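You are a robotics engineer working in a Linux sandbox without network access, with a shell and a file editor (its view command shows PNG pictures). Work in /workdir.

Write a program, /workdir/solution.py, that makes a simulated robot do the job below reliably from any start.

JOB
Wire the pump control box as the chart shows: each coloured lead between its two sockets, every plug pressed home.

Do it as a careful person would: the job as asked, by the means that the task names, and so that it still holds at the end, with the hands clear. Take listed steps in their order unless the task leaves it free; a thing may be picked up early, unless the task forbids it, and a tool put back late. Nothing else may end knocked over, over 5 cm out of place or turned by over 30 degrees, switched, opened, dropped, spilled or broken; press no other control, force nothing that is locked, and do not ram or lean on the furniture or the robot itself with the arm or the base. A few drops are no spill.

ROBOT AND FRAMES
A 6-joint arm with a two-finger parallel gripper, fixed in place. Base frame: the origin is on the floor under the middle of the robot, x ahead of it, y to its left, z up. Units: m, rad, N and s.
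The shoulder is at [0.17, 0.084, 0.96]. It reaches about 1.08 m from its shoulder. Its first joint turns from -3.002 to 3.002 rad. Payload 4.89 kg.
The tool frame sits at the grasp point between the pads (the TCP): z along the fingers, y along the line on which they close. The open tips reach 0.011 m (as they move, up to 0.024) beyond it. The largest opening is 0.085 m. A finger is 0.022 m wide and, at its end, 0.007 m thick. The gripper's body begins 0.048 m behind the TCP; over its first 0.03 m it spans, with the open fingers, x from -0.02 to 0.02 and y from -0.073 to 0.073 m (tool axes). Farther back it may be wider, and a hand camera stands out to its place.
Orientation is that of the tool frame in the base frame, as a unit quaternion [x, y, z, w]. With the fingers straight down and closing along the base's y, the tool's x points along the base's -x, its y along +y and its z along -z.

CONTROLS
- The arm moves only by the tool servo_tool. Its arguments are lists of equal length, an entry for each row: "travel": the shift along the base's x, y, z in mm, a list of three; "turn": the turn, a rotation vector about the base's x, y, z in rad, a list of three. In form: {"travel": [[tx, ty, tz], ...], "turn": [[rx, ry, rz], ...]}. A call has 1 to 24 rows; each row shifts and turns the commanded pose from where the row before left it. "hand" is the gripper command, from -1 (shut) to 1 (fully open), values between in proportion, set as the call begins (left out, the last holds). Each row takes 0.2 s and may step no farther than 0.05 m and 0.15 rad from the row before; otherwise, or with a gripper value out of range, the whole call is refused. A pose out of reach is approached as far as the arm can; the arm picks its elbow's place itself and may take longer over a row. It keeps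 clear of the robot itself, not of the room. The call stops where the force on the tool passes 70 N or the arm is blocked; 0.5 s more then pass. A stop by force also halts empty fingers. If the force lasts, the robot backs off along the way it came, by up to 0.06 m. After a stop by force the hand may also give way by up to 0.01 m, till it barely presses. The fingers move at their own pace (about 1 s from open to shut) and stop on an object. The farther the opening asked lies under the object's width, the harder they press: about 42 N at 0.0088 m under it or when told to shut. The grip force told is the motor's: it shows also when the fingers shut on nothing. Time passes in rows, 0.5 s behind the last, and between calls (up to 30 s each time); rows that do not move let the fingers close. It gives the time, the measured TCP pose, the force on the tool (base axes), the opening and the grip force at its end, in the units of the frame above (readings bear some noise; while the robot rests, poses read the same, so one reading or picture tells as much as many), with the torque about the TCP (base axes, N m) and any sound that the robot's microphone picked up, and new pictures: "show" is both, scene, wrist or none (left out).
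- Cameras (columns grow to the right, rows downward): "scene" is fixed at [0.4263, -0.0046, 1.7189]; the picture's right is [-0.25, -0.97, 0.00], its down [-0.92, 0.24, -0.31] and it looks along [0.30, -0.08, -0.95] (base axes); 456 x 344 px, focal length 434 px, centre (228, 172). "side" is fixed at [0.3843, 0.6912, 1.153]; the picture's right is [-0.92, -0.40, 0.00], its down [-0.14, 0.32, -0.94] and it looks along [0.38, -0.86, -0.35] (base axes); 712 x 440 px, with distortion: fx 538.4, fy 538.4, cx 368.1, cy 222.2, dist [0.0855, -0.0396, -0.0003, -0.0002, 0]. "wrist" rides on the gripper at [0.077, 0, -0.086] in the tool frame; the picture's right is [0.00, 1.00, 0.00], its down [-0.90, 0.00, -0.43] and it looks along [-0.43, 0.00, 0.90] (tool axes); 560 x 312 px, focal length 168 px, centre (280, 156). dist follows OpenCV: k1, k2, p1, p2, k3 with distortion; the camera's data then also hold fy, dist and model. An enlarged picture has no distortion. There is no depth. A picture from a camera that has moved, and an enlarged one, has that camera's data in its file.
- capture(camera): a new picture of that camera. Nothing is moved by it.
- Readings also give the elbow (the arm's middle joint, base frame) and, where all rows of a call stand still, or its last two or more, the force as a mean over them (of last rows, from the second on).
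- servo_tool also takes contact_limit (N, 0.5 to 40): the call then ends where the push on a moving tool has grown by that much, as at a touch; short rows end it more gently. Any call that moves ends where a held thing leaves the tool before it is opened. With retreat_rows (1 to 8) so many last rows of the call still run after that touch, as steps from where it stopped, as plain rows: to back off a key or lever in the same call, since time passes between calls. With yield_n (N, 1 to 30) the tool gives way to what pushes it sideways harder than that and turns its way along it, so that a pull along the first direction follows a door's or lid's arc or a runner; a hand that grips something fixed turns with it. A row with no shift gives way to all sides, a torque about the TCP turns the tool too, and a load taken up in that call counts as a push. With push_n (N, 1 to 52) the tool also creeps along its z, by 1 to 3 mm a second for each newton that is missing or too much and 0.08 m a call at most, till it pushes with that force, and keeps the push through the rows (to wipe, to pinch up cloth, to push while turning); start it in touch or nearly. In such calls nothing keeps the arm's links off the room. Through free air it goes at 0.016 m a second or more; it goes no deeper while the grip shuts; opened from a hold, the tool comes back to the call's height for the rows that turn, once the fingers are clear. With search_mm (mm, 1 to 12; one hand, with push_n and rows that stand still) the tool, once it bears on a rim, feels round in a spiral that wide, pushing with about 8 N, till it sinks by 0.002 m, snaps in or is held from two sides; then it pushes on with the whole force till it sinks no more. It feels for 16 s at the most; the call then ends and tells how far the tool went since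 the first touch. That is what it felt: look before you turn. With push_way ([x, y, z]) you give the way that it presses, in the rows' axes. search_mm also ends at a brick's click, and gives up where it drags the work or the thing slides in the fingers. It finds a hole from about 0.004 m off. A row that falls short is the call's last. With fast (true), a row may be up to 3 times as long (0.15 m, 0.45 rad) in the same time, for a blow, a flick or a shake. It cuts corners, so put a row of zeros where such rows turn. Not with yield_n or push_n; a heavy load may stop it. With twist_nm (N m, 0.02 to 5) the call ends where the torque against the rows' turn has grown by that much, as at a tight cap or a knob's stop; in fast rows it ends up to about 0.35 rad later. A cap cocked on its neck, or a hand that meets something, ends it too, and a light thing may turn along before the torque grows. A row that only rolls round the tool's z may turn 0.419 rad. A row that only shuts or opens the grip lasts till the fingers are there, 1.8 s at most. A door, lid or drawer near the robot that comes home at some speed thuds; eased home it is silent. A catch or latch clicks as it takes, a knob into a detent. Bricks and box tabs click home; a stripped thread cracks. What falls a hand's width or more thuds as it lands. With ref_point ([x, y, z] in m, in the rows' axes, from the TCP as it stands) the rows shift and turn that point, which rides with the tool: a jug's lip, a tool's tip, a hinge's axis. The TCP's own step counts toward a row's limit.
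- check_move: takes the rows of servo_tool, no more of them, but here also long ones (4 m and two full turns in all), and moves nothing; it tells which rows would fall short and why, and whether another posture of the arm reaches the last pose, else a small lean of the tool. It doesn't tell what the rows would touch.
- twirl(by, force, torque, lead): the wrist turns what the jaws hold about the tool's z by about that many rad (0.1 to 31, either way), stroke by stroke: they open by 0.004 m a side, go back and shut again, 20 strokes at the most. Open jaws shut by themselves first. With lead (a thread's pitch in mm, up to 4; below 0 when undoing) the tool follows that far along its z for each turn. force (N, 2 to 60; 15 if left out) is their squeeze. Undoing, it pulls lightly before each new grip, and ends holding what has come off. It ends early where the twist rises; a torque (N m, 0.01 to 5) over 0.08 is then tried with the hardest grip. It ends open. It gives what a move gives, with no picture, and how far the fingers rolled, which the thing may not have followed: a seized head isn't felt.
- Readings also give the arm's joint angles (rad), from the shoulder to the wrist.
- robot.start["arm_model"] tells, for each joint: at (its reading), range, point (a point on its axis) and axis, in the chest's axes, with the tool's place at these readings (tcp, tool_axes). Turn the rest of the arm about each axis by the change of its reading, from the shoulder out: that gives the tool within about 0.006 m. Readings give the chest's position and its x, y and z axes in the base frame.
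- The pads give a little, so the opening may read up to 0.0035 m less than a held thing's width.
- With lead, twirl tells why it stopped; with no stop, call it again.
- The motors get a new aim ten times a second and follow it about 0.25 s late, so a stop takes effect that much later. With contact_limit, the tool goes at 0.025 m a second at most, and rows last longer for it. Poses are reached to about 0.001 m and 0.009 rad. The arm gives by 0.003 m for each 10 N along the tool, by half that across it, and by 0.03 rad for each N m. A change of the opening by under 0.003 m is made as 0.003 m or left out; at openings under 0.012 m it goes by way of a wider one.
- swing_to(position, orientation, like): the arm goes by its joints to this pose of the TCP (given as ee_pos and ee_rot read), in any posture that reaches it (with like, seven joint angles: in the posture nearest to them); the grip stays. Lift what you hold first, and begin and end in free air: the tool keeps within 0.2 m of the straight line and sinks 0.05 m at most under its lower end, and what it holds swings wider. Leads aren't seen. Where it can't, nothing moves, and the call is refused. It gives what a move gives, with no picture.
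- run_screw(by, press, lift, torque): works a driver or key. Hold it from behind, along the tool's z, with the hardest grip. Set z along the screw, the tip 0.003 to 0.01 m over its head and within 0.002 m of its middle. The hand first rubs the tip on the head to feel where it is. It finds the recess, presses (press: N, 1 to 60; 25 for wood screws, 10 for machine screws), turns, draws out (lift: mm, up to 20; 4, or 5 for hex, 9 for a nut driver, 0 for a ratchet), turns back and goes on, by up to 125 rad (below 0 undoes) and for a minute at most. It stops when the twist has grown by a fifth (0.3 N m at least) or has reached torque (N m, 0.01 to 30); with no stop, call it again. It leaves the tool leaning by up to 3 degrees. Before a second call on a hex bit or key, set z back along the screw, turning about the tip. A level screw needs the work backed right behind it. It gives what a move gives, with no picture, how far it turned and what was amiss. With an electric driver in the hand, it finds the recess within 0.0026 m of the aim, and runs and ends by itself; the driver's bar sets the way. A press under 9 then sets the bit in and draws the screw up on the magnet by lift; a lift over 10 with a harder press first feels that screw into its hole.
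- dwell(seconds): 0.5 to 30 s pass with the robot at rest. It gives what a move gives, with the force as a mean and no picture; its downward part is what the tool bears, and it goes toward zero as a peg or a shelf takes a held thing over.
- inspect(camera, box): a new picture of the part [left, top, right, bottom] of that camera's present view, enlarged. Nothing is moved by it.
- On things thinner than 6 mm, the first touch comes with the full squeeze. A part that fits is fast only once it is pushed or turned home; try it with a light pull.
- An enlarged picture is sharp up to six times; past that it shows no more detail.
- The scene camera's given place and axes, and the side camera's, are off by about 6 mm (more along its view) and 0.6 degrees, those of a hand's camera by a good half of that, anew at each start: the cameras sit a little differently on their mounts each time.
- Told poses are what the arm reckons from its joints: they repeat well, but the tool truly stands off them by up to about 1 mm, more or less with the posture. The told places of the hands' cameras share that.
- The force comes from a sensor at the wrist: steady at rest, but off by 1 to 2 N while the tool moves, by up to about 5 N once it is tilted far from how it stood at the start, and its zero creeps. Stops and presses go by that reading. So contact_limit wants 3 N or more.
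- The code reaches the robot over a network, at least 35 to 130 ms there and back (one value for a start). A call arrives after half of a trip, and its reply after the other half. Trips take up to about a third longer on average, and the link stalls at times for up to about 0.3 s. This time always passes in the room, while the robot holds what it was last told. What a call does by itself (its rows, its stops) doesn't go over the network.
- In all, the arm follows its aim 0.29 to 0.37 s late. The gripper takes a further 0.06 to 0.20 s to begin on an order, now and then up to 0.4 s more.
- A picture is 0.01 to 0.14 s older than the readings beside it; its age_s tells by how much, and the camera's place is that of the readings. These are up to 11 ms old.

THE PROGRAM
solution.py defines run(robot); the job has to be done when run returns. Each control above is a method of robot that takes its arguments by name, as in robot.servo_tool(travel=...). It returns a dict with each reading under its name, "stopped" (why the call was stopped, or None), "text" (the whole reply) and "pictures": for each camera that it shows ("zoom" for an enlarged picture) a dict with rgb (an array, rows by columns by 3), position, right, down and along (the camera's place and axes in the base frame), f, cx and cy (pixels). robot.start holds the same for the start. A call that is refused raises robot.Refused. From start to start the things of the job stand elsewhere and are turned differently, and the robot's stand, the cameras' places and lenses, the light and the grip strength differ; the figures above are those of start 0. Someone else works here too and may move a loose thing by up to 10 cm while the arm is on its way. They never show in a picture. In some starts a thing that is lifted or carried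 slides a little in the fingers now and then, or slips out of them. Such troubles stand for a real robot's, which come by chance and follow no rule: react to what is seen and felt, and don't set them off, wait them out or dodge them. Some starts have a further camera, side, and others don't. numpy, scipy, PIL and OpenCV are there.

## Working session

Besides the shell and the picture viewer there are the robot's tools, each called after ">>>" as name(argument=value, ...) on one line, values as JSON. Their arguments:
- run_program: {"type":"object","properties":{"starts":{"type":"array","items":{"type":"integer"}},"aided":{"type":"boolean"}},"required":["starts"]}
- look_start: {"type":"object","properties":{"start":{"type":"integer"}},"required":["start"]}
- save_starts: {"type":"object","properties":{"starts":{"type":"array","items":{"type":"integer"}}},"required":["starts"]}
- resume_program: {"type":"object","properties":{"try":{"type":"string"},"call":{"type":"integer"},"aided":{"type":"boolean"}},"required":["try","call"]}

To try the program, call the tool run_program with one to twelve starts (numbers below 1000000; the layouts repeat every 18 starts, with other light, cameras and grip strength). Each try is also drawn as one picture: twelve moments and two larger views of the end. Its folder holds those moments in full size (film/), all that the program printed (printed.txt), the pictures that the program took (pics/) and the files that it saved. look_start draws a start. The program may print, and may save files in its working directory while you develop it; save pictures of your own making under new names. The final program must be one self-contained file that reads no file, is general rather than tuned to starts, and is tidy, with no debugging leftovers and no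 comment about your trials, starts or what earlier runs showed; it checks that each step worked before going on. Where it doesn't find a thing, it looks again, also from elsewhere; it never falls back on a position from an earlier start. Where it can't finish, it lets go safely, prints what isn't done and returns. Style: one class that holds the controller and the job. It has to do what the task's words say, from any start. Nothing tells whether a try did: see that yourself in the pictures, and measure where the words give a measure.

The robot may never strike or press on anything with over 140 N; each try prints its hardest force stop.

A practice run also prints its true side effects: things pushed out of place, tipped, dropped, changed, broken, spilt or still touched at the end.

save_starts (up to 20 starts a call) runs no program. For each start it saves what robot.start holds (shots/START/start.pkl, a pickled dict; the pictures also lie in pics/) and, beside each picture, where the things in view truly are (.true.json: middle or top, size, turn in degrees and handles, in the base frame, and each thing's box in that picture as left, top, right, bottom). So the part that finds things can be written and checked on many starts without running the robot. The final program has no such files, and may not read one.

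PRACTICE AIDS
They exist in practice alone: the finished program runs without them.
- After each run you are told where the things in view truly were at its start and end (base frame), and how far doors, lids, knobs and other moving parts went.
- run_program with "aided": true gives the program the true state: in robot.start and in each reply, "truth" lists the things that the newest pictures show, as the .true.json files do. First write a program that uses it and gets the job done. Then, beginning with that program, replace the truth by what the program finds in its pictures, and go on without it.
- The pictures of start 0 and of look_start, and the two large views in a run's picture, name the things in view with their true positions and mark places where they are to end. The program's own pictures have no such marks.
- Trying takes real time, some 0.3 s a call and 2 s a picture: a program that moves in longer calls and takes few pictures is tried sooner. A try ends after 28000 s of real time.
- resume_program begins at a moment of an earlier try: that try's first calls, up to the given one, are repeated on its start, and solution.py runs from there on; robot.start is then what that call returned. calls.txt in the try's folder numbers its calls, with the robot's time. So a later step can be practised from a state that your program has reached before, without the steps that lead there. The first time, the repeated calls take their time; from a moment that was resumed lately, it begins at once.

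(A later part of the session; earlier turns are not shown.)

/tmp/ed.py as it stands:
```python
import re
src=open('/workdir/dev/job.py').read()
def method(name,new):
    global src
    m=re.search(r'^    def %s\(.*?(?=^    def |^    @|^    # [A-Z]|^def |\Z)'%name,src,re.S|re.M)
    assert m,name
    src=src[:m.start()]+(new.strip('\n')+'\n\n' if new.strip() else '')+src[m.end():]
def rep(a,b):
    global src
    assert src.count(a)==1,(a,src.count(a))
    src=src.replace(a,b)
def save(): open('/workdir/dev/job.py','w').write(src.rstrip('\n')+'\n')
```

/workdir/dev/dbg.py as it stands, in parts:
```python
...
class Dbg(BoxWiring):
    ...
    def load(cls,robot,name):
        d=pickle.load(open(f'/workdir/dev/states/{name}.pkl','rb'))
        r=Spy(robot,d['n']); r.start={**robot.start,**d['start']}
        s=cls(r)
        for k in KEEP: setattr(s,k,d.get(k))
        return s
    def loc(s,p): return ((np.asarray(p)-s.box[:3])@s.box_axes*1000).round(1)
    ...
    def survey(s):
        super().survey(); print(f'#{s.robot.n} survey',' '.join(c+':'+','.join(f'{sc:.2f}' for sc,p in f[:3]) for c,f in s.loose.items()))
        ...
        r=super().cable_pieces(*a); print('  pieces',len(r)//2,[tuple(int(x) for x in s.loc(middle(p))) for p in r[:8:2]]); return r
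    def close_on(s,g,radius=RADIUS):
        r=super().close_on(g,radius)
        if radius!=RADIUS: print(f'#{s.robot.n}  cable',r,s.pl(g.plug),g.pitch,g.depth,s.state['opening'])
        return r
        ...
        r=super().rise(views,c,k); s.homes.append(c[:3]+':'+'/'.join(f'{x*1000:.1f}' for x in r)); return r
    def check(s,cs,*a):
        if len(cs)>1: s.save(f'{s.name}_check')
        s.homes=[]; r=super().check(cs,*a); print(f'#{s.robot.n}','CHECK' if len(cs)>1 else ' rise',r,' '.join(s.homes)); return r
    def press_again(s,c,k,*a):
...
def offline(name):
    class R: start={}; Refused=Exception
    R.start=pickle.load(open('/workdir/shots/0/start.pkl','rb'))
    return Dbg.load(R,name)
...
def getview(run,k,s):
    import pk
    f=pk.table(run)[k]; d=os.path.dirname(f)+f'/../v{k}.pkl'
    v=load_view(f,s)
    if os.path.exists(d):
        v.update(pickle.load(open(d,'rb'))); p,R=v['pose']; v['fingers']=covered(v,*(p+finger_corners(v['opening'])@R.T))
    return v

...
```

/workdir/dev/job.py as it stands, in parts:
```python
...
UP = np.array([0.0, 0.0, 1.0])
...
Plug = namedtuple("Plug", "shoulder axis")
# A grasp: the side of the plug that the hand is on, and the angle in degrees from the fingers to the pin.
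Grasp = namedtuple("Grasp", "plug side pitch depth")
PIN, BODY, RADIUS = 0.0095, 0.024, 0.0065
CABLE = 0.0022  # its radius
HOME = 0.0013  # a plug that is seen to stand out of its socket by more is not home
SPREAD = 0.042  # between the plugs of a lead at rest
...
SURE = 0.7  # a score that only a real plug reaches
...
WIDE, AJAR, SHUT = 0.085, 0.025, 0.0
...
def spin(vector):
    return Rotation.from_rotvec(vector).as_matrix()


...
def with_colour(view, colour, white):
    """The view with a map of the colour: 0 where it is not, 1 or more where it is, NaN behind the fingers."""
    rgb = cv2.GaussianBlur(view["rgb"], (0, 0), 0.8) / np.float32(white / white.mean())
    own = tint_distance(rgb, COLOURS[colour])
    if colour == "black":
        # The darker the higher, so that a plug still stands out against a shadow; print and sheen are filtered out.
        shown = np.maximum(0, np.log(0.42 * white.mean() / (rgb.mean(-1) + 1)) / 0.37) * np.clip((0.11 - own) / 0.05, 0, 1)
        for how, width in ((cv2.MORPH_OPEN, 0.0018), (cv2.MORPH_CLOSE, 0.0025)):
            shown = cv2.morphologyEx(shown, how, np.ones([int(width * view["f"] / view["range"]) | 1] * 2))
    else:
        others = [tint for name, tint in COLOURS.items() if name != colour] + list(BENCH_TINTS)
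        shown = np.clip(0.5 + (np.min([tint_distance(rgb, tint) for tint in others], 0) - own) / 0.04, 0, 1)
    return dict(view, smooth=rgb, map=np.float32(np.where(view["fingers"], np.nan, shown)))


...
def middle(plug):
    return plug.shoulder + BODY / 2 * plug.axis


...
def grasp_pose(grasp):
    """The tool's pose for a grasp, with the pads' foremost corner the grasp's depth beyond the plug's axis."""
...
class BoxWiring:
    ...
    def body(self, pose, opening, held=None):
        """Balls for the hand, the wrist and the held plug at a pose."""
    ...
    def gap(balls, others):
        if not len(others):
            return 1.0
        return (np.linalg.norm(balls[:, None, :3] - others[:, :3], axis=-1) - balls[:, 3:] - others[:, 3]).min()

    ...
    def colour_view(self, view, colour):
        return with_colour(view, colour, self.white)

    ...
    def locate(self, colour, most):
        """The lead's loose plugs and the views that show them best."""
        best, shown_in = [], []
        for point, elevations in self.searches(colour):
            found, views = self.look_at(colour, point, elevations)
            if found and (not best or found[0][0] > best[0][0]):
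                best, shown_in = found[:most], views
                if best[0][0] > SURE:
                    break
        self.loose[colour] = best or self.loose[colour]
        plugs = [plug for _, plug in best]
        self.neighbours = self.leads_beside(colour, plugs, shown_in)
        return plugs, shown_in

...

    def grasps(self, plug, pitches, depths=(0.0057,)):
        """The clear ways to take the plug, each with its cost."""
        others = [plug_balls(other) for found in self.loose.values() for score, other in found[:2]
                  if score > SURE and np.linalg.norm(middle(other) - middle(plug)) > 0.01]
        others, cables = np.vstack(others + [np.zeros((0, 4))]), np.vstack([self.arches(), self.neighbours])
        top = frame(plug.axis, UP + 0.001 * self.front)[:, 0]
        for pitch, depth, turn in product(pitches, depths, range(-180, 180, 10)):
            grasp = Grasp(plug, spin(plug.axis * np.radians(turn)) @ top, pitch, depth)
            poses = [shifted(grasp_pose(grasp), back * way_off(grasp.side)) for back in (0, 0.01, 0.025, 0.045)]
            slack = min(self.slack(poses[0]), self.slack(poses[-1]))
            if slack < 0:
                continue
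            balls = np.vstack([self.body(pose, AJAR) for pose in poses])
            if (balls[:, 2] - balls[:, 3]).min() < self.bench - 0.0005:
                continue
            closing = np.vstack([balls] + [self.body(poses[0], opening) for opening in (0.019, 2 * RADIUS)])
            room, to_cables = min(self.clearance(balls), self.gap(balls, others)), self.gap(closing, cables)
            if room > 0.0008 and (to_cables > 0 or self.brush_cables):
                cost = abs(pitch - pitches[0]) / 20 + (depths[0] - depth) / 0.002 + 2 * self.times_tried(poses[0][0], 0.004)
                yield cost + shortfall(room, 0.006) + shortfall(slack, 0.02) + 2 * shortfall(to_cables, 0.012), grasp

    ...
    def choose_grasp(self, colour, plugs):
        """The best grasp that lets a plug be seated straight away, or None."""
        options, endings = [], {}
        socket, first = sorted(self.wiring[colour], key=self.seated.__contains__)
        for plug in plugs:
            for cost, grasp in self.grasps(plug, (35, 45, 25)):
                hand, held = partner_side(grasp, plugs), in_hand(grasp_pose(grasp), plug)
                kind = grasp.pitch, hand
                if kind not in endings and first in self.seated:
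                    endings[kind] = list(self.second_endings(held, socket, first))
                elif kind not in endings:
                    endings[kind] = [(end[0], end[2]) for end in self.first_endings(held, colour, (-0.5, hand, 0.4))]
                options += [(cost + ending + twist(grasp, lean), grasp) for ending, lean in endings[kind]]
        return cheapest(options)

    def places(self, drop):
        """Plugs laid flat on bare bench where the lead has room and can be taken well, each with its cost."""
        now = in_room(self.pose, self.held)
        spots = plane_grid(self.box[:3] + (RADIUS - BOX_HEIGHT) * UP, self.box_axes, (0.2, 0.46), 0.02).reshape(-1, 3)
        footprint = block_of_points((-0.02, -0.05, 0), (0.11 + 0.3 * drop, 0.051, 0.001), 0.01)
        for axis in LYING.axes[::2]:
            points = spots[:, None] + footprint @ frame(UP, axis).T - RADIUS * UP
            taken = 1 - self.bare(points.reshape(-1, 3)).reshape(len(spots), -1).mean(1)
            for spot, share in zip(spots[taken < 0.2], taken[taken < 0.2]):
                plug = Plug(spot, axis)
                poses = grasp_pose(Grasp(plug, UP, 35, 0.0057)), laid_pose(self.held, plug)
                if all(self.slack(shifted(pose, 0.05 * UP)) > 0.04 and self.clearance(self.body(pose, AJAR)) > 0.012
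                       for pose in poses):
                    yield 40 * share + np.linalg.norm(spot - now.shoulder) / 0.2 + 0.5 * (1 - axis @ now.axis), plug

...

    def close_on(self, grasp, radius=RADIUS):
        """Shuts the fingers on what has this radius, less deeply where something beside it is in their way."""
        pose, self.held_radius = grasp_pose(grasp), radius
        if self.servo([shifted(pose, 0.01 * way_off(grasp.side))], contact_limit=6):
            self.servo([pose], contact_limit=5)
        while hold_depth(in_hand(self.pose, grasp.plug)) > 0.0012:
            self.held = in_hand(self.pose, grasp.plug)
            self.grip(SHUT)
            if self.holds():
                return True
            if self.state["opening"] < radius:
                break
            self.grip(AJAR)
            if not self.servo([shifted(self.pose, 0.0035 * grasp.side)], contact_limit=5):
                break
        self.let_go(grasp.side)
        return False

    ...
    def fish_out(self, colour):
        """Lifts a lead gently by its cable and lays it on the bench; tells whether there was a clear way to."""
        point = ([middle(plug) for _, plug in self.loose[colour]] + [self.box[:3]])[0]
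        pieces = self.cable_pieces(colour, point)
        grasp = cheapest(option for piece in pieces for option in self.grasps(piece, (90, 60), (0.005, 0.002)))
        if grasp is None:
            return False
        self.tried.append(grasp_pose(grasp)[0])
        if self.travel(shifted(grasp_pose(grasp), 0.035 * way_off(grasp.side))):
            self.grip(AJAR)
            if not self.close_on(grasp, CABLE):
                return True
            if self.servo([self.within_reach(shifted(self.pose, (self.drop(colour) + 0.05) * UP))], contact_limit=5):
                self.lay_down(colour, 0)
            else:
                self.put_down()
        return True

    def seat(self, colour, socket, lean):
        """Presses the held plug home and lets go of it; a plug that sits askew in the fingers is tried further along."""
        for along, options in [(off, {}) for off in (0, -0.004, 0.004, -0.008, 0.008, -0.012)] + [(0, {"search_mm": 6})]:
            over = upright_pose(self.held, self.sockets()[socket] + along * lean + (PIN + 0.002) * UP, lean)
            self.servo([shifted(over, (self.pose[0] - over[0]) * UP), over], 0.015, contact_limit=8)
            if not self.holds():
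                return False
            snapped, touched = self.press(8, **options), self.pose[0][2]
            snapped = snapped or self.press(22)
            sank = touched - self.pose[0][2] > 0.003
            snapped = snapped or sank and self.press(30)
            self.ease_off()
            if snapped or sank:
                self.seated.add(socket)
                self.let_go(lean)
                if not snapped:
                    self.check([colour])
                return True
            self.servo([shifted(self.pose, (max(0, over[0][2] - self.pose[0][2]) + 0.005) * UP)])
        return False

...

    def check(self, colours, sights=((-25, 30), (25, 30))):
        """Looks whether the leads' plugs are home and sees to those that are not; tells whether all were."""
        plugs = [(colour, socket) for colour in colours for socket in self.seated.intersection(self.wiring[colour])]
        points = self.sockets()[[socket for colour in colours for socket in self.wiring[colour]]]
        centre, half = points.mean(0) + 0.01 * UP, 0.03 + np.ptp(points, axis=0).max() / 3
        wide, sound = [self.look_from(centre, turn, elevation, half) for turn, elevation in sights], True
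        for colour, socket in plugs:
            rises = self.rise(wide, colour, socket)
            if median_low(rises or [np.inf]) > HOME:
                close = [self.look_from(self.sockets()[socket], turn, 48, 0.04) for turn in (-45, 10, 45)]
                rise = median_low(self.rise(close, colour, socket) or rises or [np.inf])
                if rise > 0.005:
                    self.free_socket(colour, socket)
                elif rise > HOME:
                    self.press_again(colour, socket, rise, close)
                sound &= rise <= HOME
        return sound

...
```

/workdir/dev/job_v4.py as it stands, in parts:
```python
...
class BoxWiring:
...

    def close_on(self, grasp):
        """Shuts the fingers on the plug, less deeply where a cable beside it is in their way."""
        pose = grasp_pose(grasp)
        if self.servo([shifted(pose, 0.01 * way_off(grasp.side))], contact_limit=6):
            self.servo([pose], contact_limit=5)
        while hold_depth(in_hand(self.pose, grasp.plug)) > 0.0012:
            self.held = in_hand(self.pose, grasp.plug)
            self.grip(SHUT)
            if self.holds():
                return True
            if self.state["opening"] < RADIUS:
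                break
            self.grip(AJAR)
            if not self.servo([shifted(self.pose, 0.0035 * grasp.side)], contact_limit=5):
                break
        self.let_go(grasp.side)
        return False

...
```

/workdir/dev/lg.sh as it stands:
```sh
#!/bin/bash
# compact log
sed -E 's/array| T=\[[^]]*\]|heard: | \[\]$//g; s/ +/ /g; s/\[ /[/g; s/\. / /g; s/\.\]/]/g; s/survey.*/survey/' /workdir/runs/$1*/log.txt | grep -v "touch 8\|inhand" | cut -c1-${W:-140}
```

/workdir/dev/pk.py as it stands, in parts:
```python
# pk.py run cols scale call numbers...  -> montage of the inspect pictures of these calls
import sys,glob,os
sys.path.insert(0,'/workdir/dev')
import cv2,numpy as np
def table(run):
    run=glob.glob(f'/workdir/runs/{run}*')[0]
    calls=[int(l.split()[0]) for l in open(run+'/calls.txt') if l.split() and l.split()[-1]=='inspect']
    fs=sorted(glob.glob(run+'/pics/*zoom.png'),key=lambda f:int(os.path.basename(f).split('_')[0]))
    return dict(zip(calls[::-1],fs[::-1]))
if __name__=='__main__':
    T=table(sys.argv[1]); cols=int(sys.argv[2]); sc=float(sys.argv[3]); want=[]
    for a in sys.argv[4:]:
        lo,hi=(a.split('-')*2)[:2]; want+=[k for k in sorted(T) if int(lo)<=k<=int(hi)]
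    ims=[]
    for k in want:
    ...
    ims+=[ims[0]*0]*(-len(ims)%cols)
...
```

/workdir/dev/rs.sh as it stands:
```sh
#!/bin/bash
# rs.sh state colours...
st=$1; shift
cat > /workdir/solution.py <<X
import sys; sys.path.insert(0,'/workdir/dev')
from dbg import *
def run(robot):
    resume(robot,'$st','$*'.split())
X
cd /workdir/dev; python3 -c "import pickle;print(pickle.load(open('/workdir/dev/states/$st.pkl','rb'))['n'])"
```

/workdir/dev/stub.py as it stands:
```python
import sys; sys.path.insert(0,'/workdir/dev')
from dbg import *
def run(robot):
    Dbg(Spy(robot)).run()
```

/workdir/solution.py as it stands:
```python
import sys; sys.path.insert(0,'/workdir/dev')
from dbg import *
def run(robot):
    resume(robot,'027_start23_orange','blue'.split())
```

View /workdir/dev/m1.png

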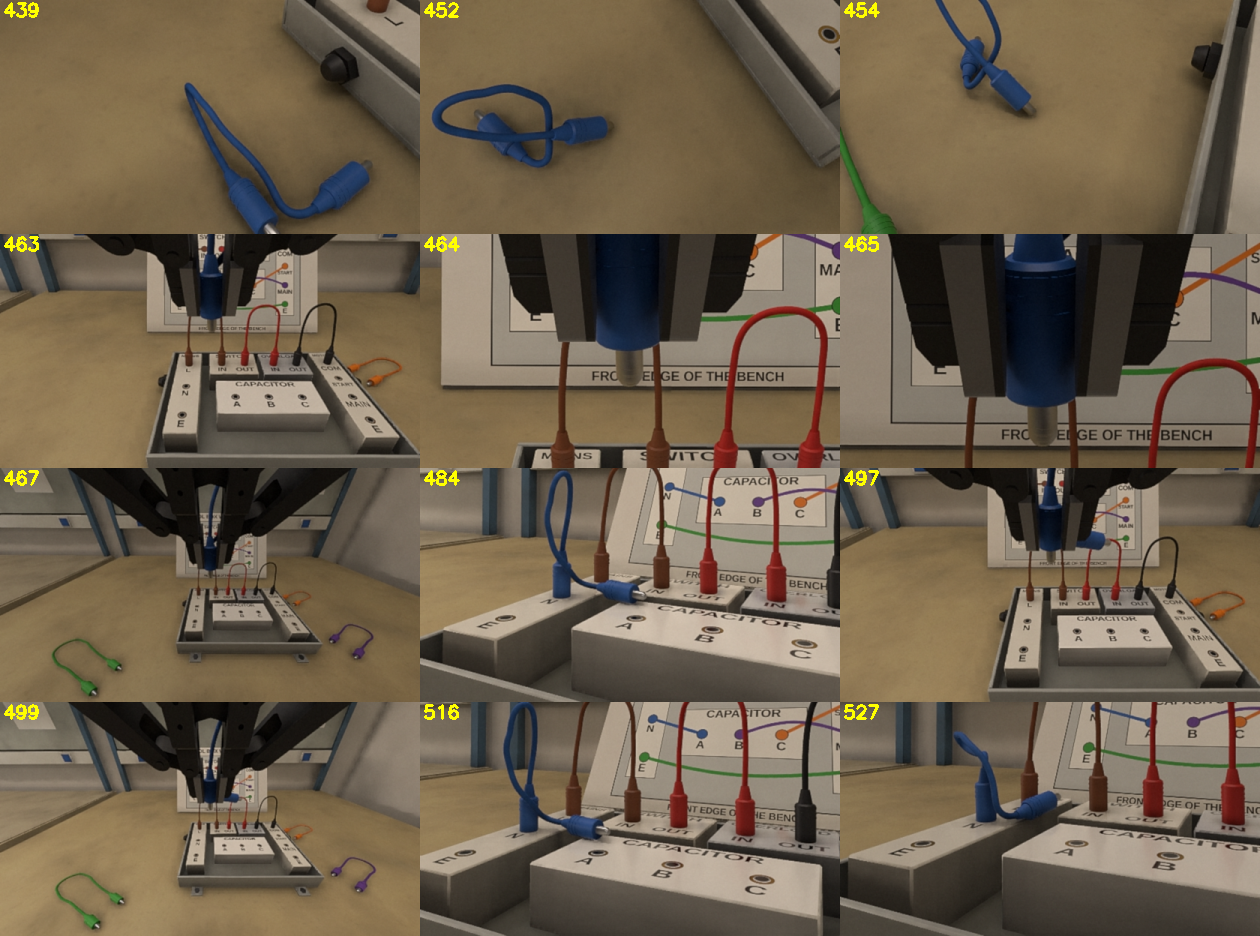

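```bash
cd /workdir; cat > /tmp/e1.py <<'E'
exec(open('/tmp/ed.py').read())
rep('''self.grasps(plug, (35, 45, 25)):''','''self.grasps(plug, (35, 45, 25, 60, 75) if first in self.seated else (35, 45, 25)):''')
save()
E
python3 /tmp/e1.py; cp dev/states/028_start23_blue.pkl dev/states/kink.pkl; python3 - <<'E'
import sys,pickle; sys.path.insert(0,'/workdir/dev')
from job import *
d=pickle.load(open('/workdir/dev/states/kink.pkl','rb')); d['n']=450
d['loose']['blue']=[(1,Plug(d['box'][:3]+spin(UP*d['box'][3])@[-0.03,0.27,-0.036],UP))]
pickle.dump(d,open('/workdir/dev/states/kink.pkl','wb'))
E
dev/rs.sh kink blue; wc -l runs/028_start23/calls.txt; sed -n '448,451p' runs/028_start23/calls.txt; tail -1 runs/028_start23/calls.txt
```

```text
450
639 runs/028_start23/calls.txt
448 844.9 s servo_tool
449 846.3 s servo_tool
450 848.9 s servo_tool
451 852.9 s servo_tool
639 1187.2 s servo_tool
```

>>> resume_program(try="028_start23", call=450)

```text
start 23: the program ran to its end; ended at 1062 s after 123 calls; force stops 0; side effects: none; picture: runs/029_start23/film.png
truly, at the start (base frame, m): brown lead middle [0.909, 0.302, 0.743]; brown plug middle [0.91, 0.239, 0.746], turned -18.0 degrees; brown plug middle [0.87, 0.252, 0.746], turned -18.0 degrees; red lead middle [0.778, 0.393, 0.743]; red plug middle [0.807, 0.337, 0.746], turned 8.0 degrees; red plug middle [0.766, 0.331, 0.746], turned 8.0 degrees; blue lead middle [0.738, 0.32, 0.743]; blue plug middle [0.777, 0.265, 0.746], turned 15.0 degrees; blue plug middle [0.737, 0.254, 0.746], turned 15.0 degrees; green lead middle [0.65, 0.44, 0.742]; green plug middle [0.629, 0.347, 0.746], turned -25.0 degrees; green plug middle [0.591, 0.364, 0.746], turned -25.0 degrees; black lead middle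 [0.969, -0.095, 0.743]; black plug middle [0.991, -0.035, 0.746], turned 0.0 degrees; black plug middle [0.949, -0.035, 0.746], turned 0.0 degrees; orange lead middle [0.877, -0.176, 0.743]
truly, at the end (base frame, m): brown lead middle [0.826, 0.169, 0.854]; brown plug middle [0.823, 0.142, 0.794], turned -154.0 degrees; brown plug middle [0.821, 0.195, 0.794], turned -158.0 degrees; red lead middle [0.826, 0.079, 0.854]; red plug middle [0.823, 0.056, 0.794], turned -157.0 degrees; red plug middle [0.823, 0.104, 0.794], turned -163.0 degrees; blue lead middle [0.748, 0.176, 0.821]; blue plug middle [0.765, 0.195, 0.794], turned -110.0 degrees; blue plug middle [0.743, 0.126, 0.794], turned -144.0 degrees; green lead middle [0.65, 0.44, 0.742]; green plug middle [0.629, 0.347, 0.746], turned -25.0 degrees; green plug middle [0.591, 0.364, 0.746], turned -25.0 degrees; black lead middle [0.83, -0.009, 0.854]; black plug middle [0.823, 0.018, 0.794], turned 34.0 degrees; black plug middle [0.828, -0.036, 0.794], turned 37.0 degrees; orange lead middle [0.877, -0.176, 0.743]
resumed [('blue', True)]
```

```bash
cd /workdir; dev/lg.sh 029_start23 | head -50
```

```text
== 029_start23_blue call 450
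#454 look blue [-30 270 -24] (70, 50) ['0.98 (-8 310 -36|-0.91 -0.42 0.00)', '0.98 (-40 251 -36|-0.00 0.76 0.65)']
#459 take True [-40 251 -36] 35 21 5.7 0.0125
#467 partner None
 seat capacitor A 15 spot [-6 117 0]
#475 press 22 897.5 [-26.1 45.9 0.8] 21.5 ['snap']
#484 look blue [-6 117 22] (22, 13) ['0.84 (19 74 4|-0.98 -0.02 0.18)']
#489 take True [19 74 4] 35 -115 5.3 0.0129
 seat mains N 0 spot [-6 117 0]
#495 press 22 935.2 [-1.6 115.3 11 ] 20.7
#496 press 30 937.6 [0.6 115 7.2] 27.6
#511 FREE blue mains N
#511 rise False blu:inf/inf blu:inf/inf/inf blu:0.3/0.7
#515 look blue [-5 116 12] (22, 13) ['0.98 (9 101 7|0.32 -0.71 0.63)']
#520 take True [9 101 7] 60 -23 5.9 0.0125
 seat mains N 0 spot [-6 117 0]
#526 press 22 983.5 [-5.3 116 4.3] 23.3
#533 press 22 993.8 [-1.1 116.3 3.6] 22.8
#540 press 22 1004.1 [-8.6 115.6 -2.4] 22.6
#541 press 30 1006.5 [-8.6 115.6 -2.3] 29.7
#556 AGAIN blue mains N
#561 take True [-5 116 2] 35 -90 6.3 0.0132
#563 press 24 1046.1 [-3.9 117 -0.9] 24.0 ['snap']
#568 rise False blu:2.4/2.2 blu:2.4/1.8/1.5 blu:0.6/0.3
#572 rise True blu:0.5/0.5 blu:0.7/0.8
DONE blue True 1058.7
```

```bash
cd /workdir; cat > /tmp/e1.py <<'E'
exec(open('/tmp/ed.py').read())
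rep('''                if not snapped:
                    self.check([colour])''','''                if not snapped:
                    self.check([colour], doubted=socket)''')
rep('''    def check(self, colours, sights=((-25, 30), (25, 30))):''','''    def check(self, colours, sights=((-25, 30), (25, 30)), doubted=None):''')
rep('''            if median_low(rises or [np.inf]) > HOME:''','''            if median_low(rises or [np.inf]) > HOME or socket == doubted:''')
rep('''                elif rise > HOME:''','''                elif rise > HOME or socket == doubted:''')
save()
E
python3 /tmp/e1.py; sed -i 's/def check(s,cs,\*a):/def check(s,cs,*a,**k):/; s/super().check(cs,\*a)/super().check(cs,*a,**k)/' dev/dbg.py
dev/lg.sh 025_start9 | head -14; cat > dev/t26.py <<'E'
from dbg import *
import pk,sys
run=sys.argv[1]; s=offline(run+'_red'); T=pk.table(run); ims=[]
for k in (15,16,18,20,21):
    v=s.colour_view(getview(run,k,s),'black')
    a=np.uint8(v['rgb'][:,:,::-1]); b=np.uint8(np.dstack([np.clip(np.nan_to_num(v['map'],nan=.3)*128,0,255)]*3))
    ims.append(np.hstack([a[::-1,::-1],b[::-1,::-1]]))
cv2.imwrite('m1.png',cv2.resize(np.vstack(ims),None,fx=0.8,fy=0.8,interpolation=cv2.INTER_AREA))
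E
cd dev; python3 t26.py 025_start9
```

```text
#21 survey
== 025_start9_black call 21
#25 look black [58 -93 6] (22, 13) ['0.59 (104 -56 -34|0.91 0.31 -0.29)']
#29 look black [58 -93 6] (62, 45) ['0.65 (36 -89 -2|1.00 -0.01 0.05)']
#37 survey
#41 look black [109 -63 -36] (70, 50) ['0.60 (96 -93 -12|0.01 0.99 0.15)']
#45 look black [109 63 -36] (70, 55) ['0.69 (94 144 -7|0.29 -0.84 -0.45)']
#49 look black [109 63 -36] (38, 26) ['0.59 (134 138 -36|-0.99 0.12 0.00)']
#53 look black [87 137 6] (70, 55) ['0.74 (97 144 -16|0.00 -0.96 0.30)']
#57 look black [97 132 -13] (22, 13)
#61 look black [97 132 -13] (62, 45) ['0.54 (96 140 -11|-0.60 0.04 0.80)']
#69 survey
#73 look black [86 137 6] (70, 55) ['0.67 (95 145 -10|-0.05 -1.00 0.08)']
#77 look black [86 137 6] (38, 26) ['0.57 (14 90 -4|-0.28 -0.44 0.85)']
```

View /workdir/dev/m1.png

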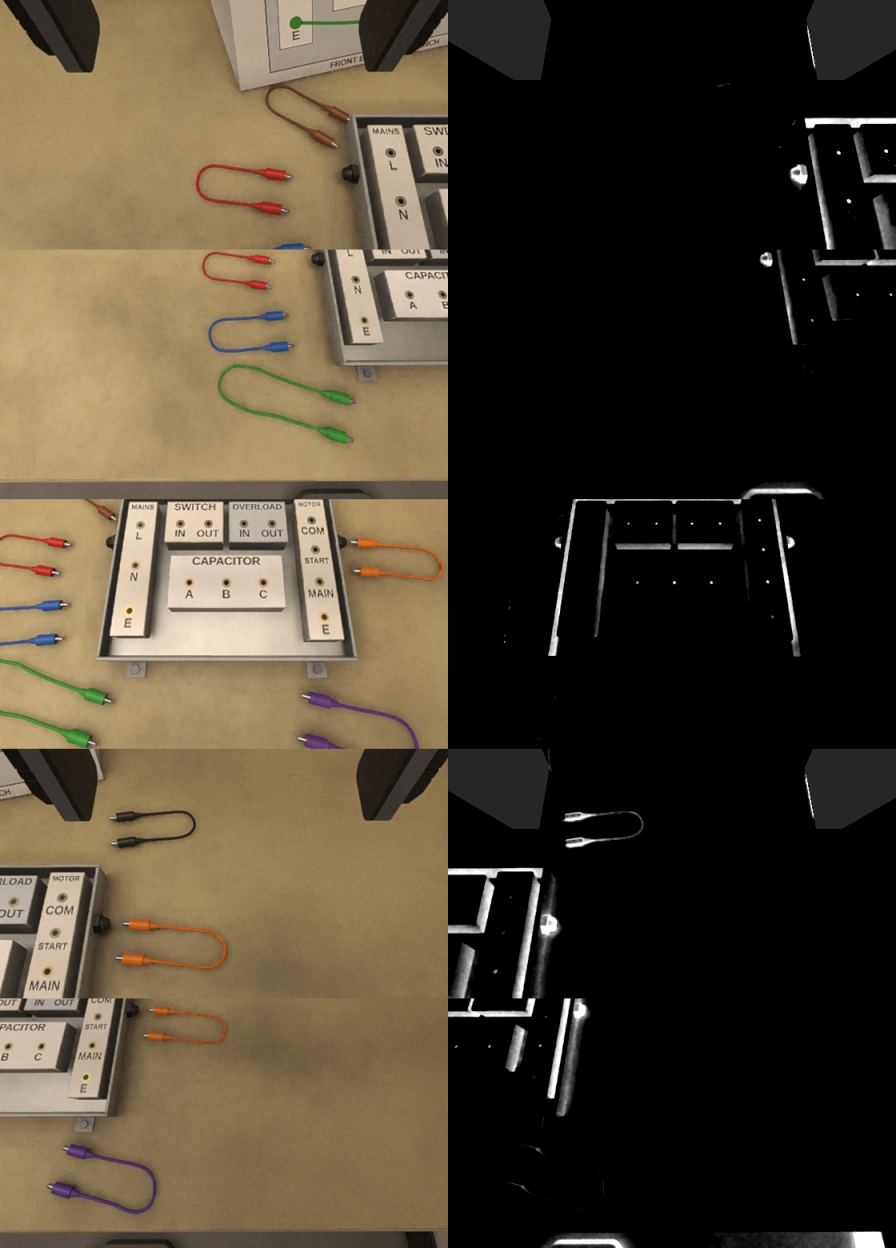

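```bash
cd /workdir; cat dev/t20.py
```

```text
import sys; sys.path.insert(0,'/workdir/dev')
from dbg import *
import pk
T0=time.time()
if 'p' in sys.argv[1]:
  for run,k0 in (('017_start0',35),('017_start6',62),('017_start2',56),('017_start10',35),('023_start4',50),('020_start1',35)):
    s=offline(run+'_black'); T=sorted(pk.table(run)); ks=[k for k in T if k0<=k<k0+4]
    v0=getview(run,ks[0],s); s.held=v0['held']; p,R=v0['pose']
    s.state=dict(s.state,ee_pos=p,ee_rot=Rotation.from_matrix(R).as_quat()); s.let_hang=lambda:0
    def pic(point,half):
        if half>0.05: return v0
        c=[getview(run,k,s) for k in ks[1:]]
        return min(c,key=lambda v:np.linalg.norm(project(v,point)-[280,156]))
    s.picture=pic; s.robot.last={}
    s.partner('black')
if 'l' in sys.argv[1]:
  for run,a,pt,seated in (('017_start2',25,(56,-278,-36),()),('017_start6',25,(91,-226,-36),()),('017_start2',47,(0,-372,-36),()),('023_start4',25,(106,-271,-36),()),('020_start5',25,(191,-117,-36),()),
      ('023_start4',67,(54,-60,22),(7,)),('023_start4',71,(54,-60,22),(7,)),('023_start4',100,(58,-116,12),()),('023_start4',119,(58,-116,12),()),('023_start4',123,(58,-116,12),()),
      ('020_start5',64,(54,-60,22),(7,)),('020_start5',68,(54,-60,22),(7,)),('020_start5',85,(73,-54,6),(7,)),('020_start5',89,(73,-54,6),(7,)),
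      ('017_start6',102,(58,-116,12),()),('017_start6',106,(58,-116,12),()),('017_start6',133,(54,-117,22),(6,)),('017_start0',87,(58,-116,12),()),('017_start0',91,(58,-116,12),()),('017_start0',115,(54,-117,22),(6,)),('017_start10',50,(60,-60,22),(7,)),('017_start10',54,(60,-60,22),(7,))):
    s=offline(run+'_black'); s.seated=set(seated); vs=[getview(run,k,s) for k in (a-2,a)]; it=iter(vs); s.look_from=lambda *a:next(it); s.robot.n=run[-7:]+':'+str(a)
    s.look_at('black',s.box[:3]+s.box_axes@np.array(pt)/1000,(0,0))
if 's' in sys.argv[1]:
  for run,k,seated in (('023_start4',21,()),('023_start4',80,(7,)),('023_start4',132,()),('020_start5',21,()),('020_start5',77,(7,)),('017_start6',21,()),('017_start6',90,(7,)),('017_start0',63,(7,)),('017_start10',63,(7,))):
    s=offline(run+'_black'); s.seated=set(seated); s.wiring={'black':s.wiring['black']}; s.loose={}
    it=iter([getview(run,j,s) for j in [j for j in sorted(pk.table(run)) if j<=k][-5:]]); s.picture=lambda *a:next(it); s.travel=lambda *a:1; s.grip=lambda *a:1
    BoxWiring.survey(s); print(run,k,[f'{sc:.2f} {s.loc(middle(p)).round()}' for sc,p in s.loose['black'][:5]])
print(time.time()-T0)
```

```bash
cd /workdir/dev; cat > t27.py <<'E'
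# first survey, black only, over all recent runs: rank and score of the true plugs
from dbg import *
import pk,glob,re,sys
from multiprocessing import Pool
def one(d):
    run=os.path.basename(d); L=open(d+'/log.txt').read().split('\n'); T=pk.table(run)
    s=offline(run+'_red'); s.seated=set(); s.wiring={'black':s.wiring['black']}; s.loose={}
    k=int(L[0].split()[0][1:]); it=iter([getview(run,j,s) for j in [j for j in sorted(T) if j<=k][-5:]]); s.picture=lambda *a:next(it); s.travel=lambda *a:1; s.grip=lambda *a:1
    BoxWiring.survey(s)
    on=lambda p: abs(s.loc(middle(p))[1])>165 and abs(abs(s.loc(middle(p))[1])-165)+abs(s.loc(middle(p))[0]-35)>22 and s.loc(middle(p))[0]>-150 or s.loc(middle(p))[0]>135
    return run[1:].replace('_start','s')+' '+' '.join(('%.2f' if on(p) else '(%.2f)')%sc for sc,p in s.loose['black'][:4])
with Pool(4) as P: print(' | '.join(P.map(one,sorted(glob.glob('/workdir/runs/02[3457]_start*')))))
E
nproc; python3 t27.py; sed -i 's/(cv2.MORPH_CLOSE, 0.0025)/(cv2.MORPH_CLOSE, 0.005)/' job.py; echo; python3 t27.py
```

```text
2
23s4 0.96 0.90 (0.75) (0.71) | 23s5 1.00 1.00 (0.73) (0.71) | 24s11 0.95 (0.82) (0.70) (0.66) | 24s13 0.98 0.98 (0.70) (0.66) | 24s14 0.97 0.87 (0.66) (0.65) | 24s8 0.93 0.91 (0.72) (0.69) | 25s12 0.97 0.95 (0.71) (0.70) | 25s15 0.94 0.90 (0.71) (0.71) | 25s16 0.95 (0.69) (0.67) (0.64) | 25s17 0.77 (0.71) 0.69 (0.64) | 25s7 0.86 (0.74) (0.71) (0.69) | 25s9 (0.70) (0.69) (0.66) (0.63) | 27s18 0.99 0.98 (0.68) (0.66) | 27s19 0.99 0.99 (0.75) (0.74) | 27s20 1.00 0.99 (0.75) (0.75) | 27s21 1.00 0.99 (0.72) (0.66) | 27s23 1.00 (0.79) (0.75) (0.73) | 27s24 0.98 0.98 (0.72) (0.65)

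23s4 0.98 0.97 (0.75) (0.72) | 23s5 1.00 1.00 (0.73) (0.70) | 24s11 0.96 (0.82) (0.69) (0.66) | 24s13 0.99 0.99 (0.70) (0.66) | 24s14 0.98 0.96 (0.65) (0.65) | 24s8 0.95 0.93 (0.76) (0.69) | 25s12 0.97 0.95 (0.68) (0.67) | 25s15 0.99 0.99 (0.71) (0.70) | 25s16 1.00 0.99 (0.68) (0.67) | 25s17 0.82 0.81 (0.70) (0.63) | 25s7 1.00 1.00 (0.74) (0.71) | 25s9 0.98 0.96 (0.70) (0.69) | 27s18 1.00 1.00 (0.69) (0.68) | 27s19 1.00 1.00 (0.76) (0.75) | 27s20 0.99 0.99 (0.75) (0.75) | 27s21 1.00 0.99 (0.72) (0.66) | 27s23 1.00 (0.74) (0.73) (0.70) | 27s24 0.99 0.97 (0.72) (0.66)
```

```bash
cd /workdir/dev; f(){ python3 t20.py pl | sed -E 's/array|look black//g; s/ +/ /g; s/\[ /[/g; s/\. / /g; s/\.\]/]/g; s/\|[^)]*\)/)/g; s/\[[^]]*\] \(0, 0\)//' | cut -c1-90; }; f > /tmp/new.txt; sed -i 's/(cv2.MORPH_CLOSE, 0.005)/(cv2.MORPH_CLOSE, 0.0025)/' job.py; f > /tmp/old.txt;  sed -i 's/(cv2.MORPH_CLOSE, 0.0025)/(cv2.MORPH_CLOSE, 0.005)/' job.py; paste -d'|' /tmp/old.txt <(sed 's/^#[^ ]*//' /tmp/new.txt)
```

```text
#21 partner (([13., 28., -30]), ([-0.12, 0.19, 0.98])) []| partner (([13., 28., -30]), ([-0.13, 0.18, 0.97])) []
#21 partner (([8., 30., -28]), ([-0.09, 0.18, 0.98])) []| partner (([8., 30., -28]), ([-0.09, 0.18, 0.98])) []
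#21 partner (([10., 29., -26]), ([-0.19, 0.14, 0.97])) []| partner (([10., 29., -26]), ([-0.19, 0.14, 0.97])) []
#21 partner (([7., 31., -28]), ([-0.18, 0.14, 0.97])) []| partner (([7., 31., -28]), ([-0.18, 0.14, 0.97])) []
#767 partner (([6., 29., -28]), ([-0.15, 0.17, 0.98])) []| partner (([6., 29., -27]), ([-0.18, 0.15, 0.97])) []
#21 partner (([13., 29., -29]), ([-0.15, 0.16, 0.97])) []| partner (([13., 29., -29]), ([-0.16, 0.16, 0.97])) []
#_start2:25  ['1.05 (27 -285 -36)', '1.04 (62 -262 -36)']|  ['1.06 (27 -285 -36)', '1.05 (62 -262 -36)']
#_start6:25  ['1.02 (106 -198 -36)', '1.01 (73 -224 -36)']|  ['1.03 (106 -198 -36)', '1.02 (73 -224 -36)']
#_start2:47  ['1.01 (5 -362 -36)']|  ['1.02 (5 -362 -36)']
#_start4:25  ['1.06 (124 -267 -36)', '1.05 (88 -247 -36)']|  ['1.06 (88 -247 -36)', '1.06 (124 -267 -36)']
#_start5:25  ['1.06 (221 -103 -36)', '1.06 (179 -103 -36)']|  ['1.06 (179 -103 -36)', '1.06 (221 -103 -36)']
#_start4:67  ['0.76 (35 -91 -0)']|  ['0.76 (35 -91 -0)']
#_start4:71  ['0.85 (34 -91 0)']|  ['0.85 (34 -91 0)', '0.74 (27 -89 -11)']
#_start4:100  ['0.99 (58 -116 1)', '0.91 (35 -91 -0)']|  ['0.93 (58 -116 1)', '0.85 (35 -91 -0)']
#_start4:119  ['0.86 (76 -126 7)']|  ['0.88 (76 -126 7)']
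#_start4:123  ['0.72 (92 -91 5)']|  ['0.84 (90 -90 1)']
#_start5:64  ['1.00 (67 -63 10)']|  ['1.00 (67 -63 10)']
#_start5:68  ['0.90 (68 -63 9)']|  ['0.87 (68 -63 9)']
#_start5:85  ['0.82 (70 -64 6)', '0.75 (64 -66 22)']|  ['0.81 (69 -64 6)', '0.75 (64 -66 21)']
#_start5:89  ['0.91 (67 -63 9)']|  ['0.91 (67 -63 9)']
#_start6:102  ['0.90 (58 -116 0)', '0.88 (23 -152 -3)']|  ['0.92 (58 -116 0)', '0.88 (23 -152 -3)']
#_start6:106  ['1.00 (59 -116 0)']|  ['0.99 (59 -116 0)']
#_start6:133  ['1.00 (52 -114 10)']|  ['1.00 (52 -114 10)']
#_start0:87  ['0.92 (24 -152 -3)', '0.90 (58 -116 0)']|  ['0.92 (24 -152 -3)', '0.91 (58 -116 0)']
#_start0:91  ['0.99 (58 -116 -0)']|  ['0.98 (58 -116 -0)']
#_start0:115  ['1.00 (61 -117 10)']|  ['1.00 (61 -117 10)']
#start10:50  ['0.77 (8 -143 2)']|  ['0.77 (8 -143 2)']
#start10:54  ['0.65 (27 -89 -4)']|  ['0.65 (54 -89 -3)']
46.31328749656677|49.811386585235596
```

```bash
cd /workdir; cat > /tmp/e1.py <<'E'
exec(open('/tmp/ed.py').read())
rep('''Grasp = namedtuple("Grasp", "plug side pitch depth")
PIN, BODY, RADIUS = 0.0095, 0.024, 0.0065
CABLE = 0.0022  # its radius
''','''Grasp = namedtuple("Grasp", "plug side pitch depth radius")
PIN, BODY, RADIUS = 0.0095, 0.024, 0.0065
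CABLE = 0.0022  # its radius
''')
rep('''depths=(0.0057,)):''','''depths=(0.0057,), radius=RADIUS):''')
rep('''@ top, pitch, depth)''','''@ top, pitch, depth, radius)''')
rep('''            balls = np.vstack([self.body(pose, AJAR) for pose in poses])
''','''            balls = np.vstack([self.body(pose, AJAR) for pose in poses]
                              + [self.body(poses[0], opening) for opening in (AJAR / 2 + radius, 2 * radius)])
''')
rep('''            closing = np.vstack([balls] + [self.body(poses[0], opening) for opening in (0.019, 2 * RADIUS)])
''','')
rep('self.gap(closing, cables)','self.gap(balls, cables)')
rep('Grasp(plug, UP, 35, 0.0057)','Grasp(plug, UP, 35, 0.0057, RADIUS)')
rep('''    def close_on(self, grasp, radius=RADIUS):
        """Shuts the fingers on what has this radius, less deeply where something beside it is in their way."""
        pose, self.held_radius = grasp_pose(grasp), radius
''','''    def close_on(self, grasp):
        """Shuts the fingers on a plug or cable, less deeply where something beside it is in their way."""
        pose, self.held_radius = grasp_pose(grasp), grasp.radius
''')
rep('''["opening"] < radius:''','''["opening"] < grasp.radius:''')
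rep('(90, 60), (0.005, 0.002)))','(90, 60), (0.005, 0.002), CABLE))')
rep('self.close_on(grasp, CABLE)','self.close_on(grasp)')
rep('''                if best[0][0] > SURE:''','''                if best[0][0] > 0.85:''')
save()
E
python3 /tmp/e1.py; sed -i 's/def close_on(s,g,radius=RADIUS):/def close_on(s,g):/; s/super().close_on(g,radius)/super().close_on(g)/; s/if radius!=RADIUS/if g.radius!=RADIUS/' dev/dbg.py; cp dev/stub.py solution.py; cd dev; python3 -c "import dbg"
```

```text
(no output)
```

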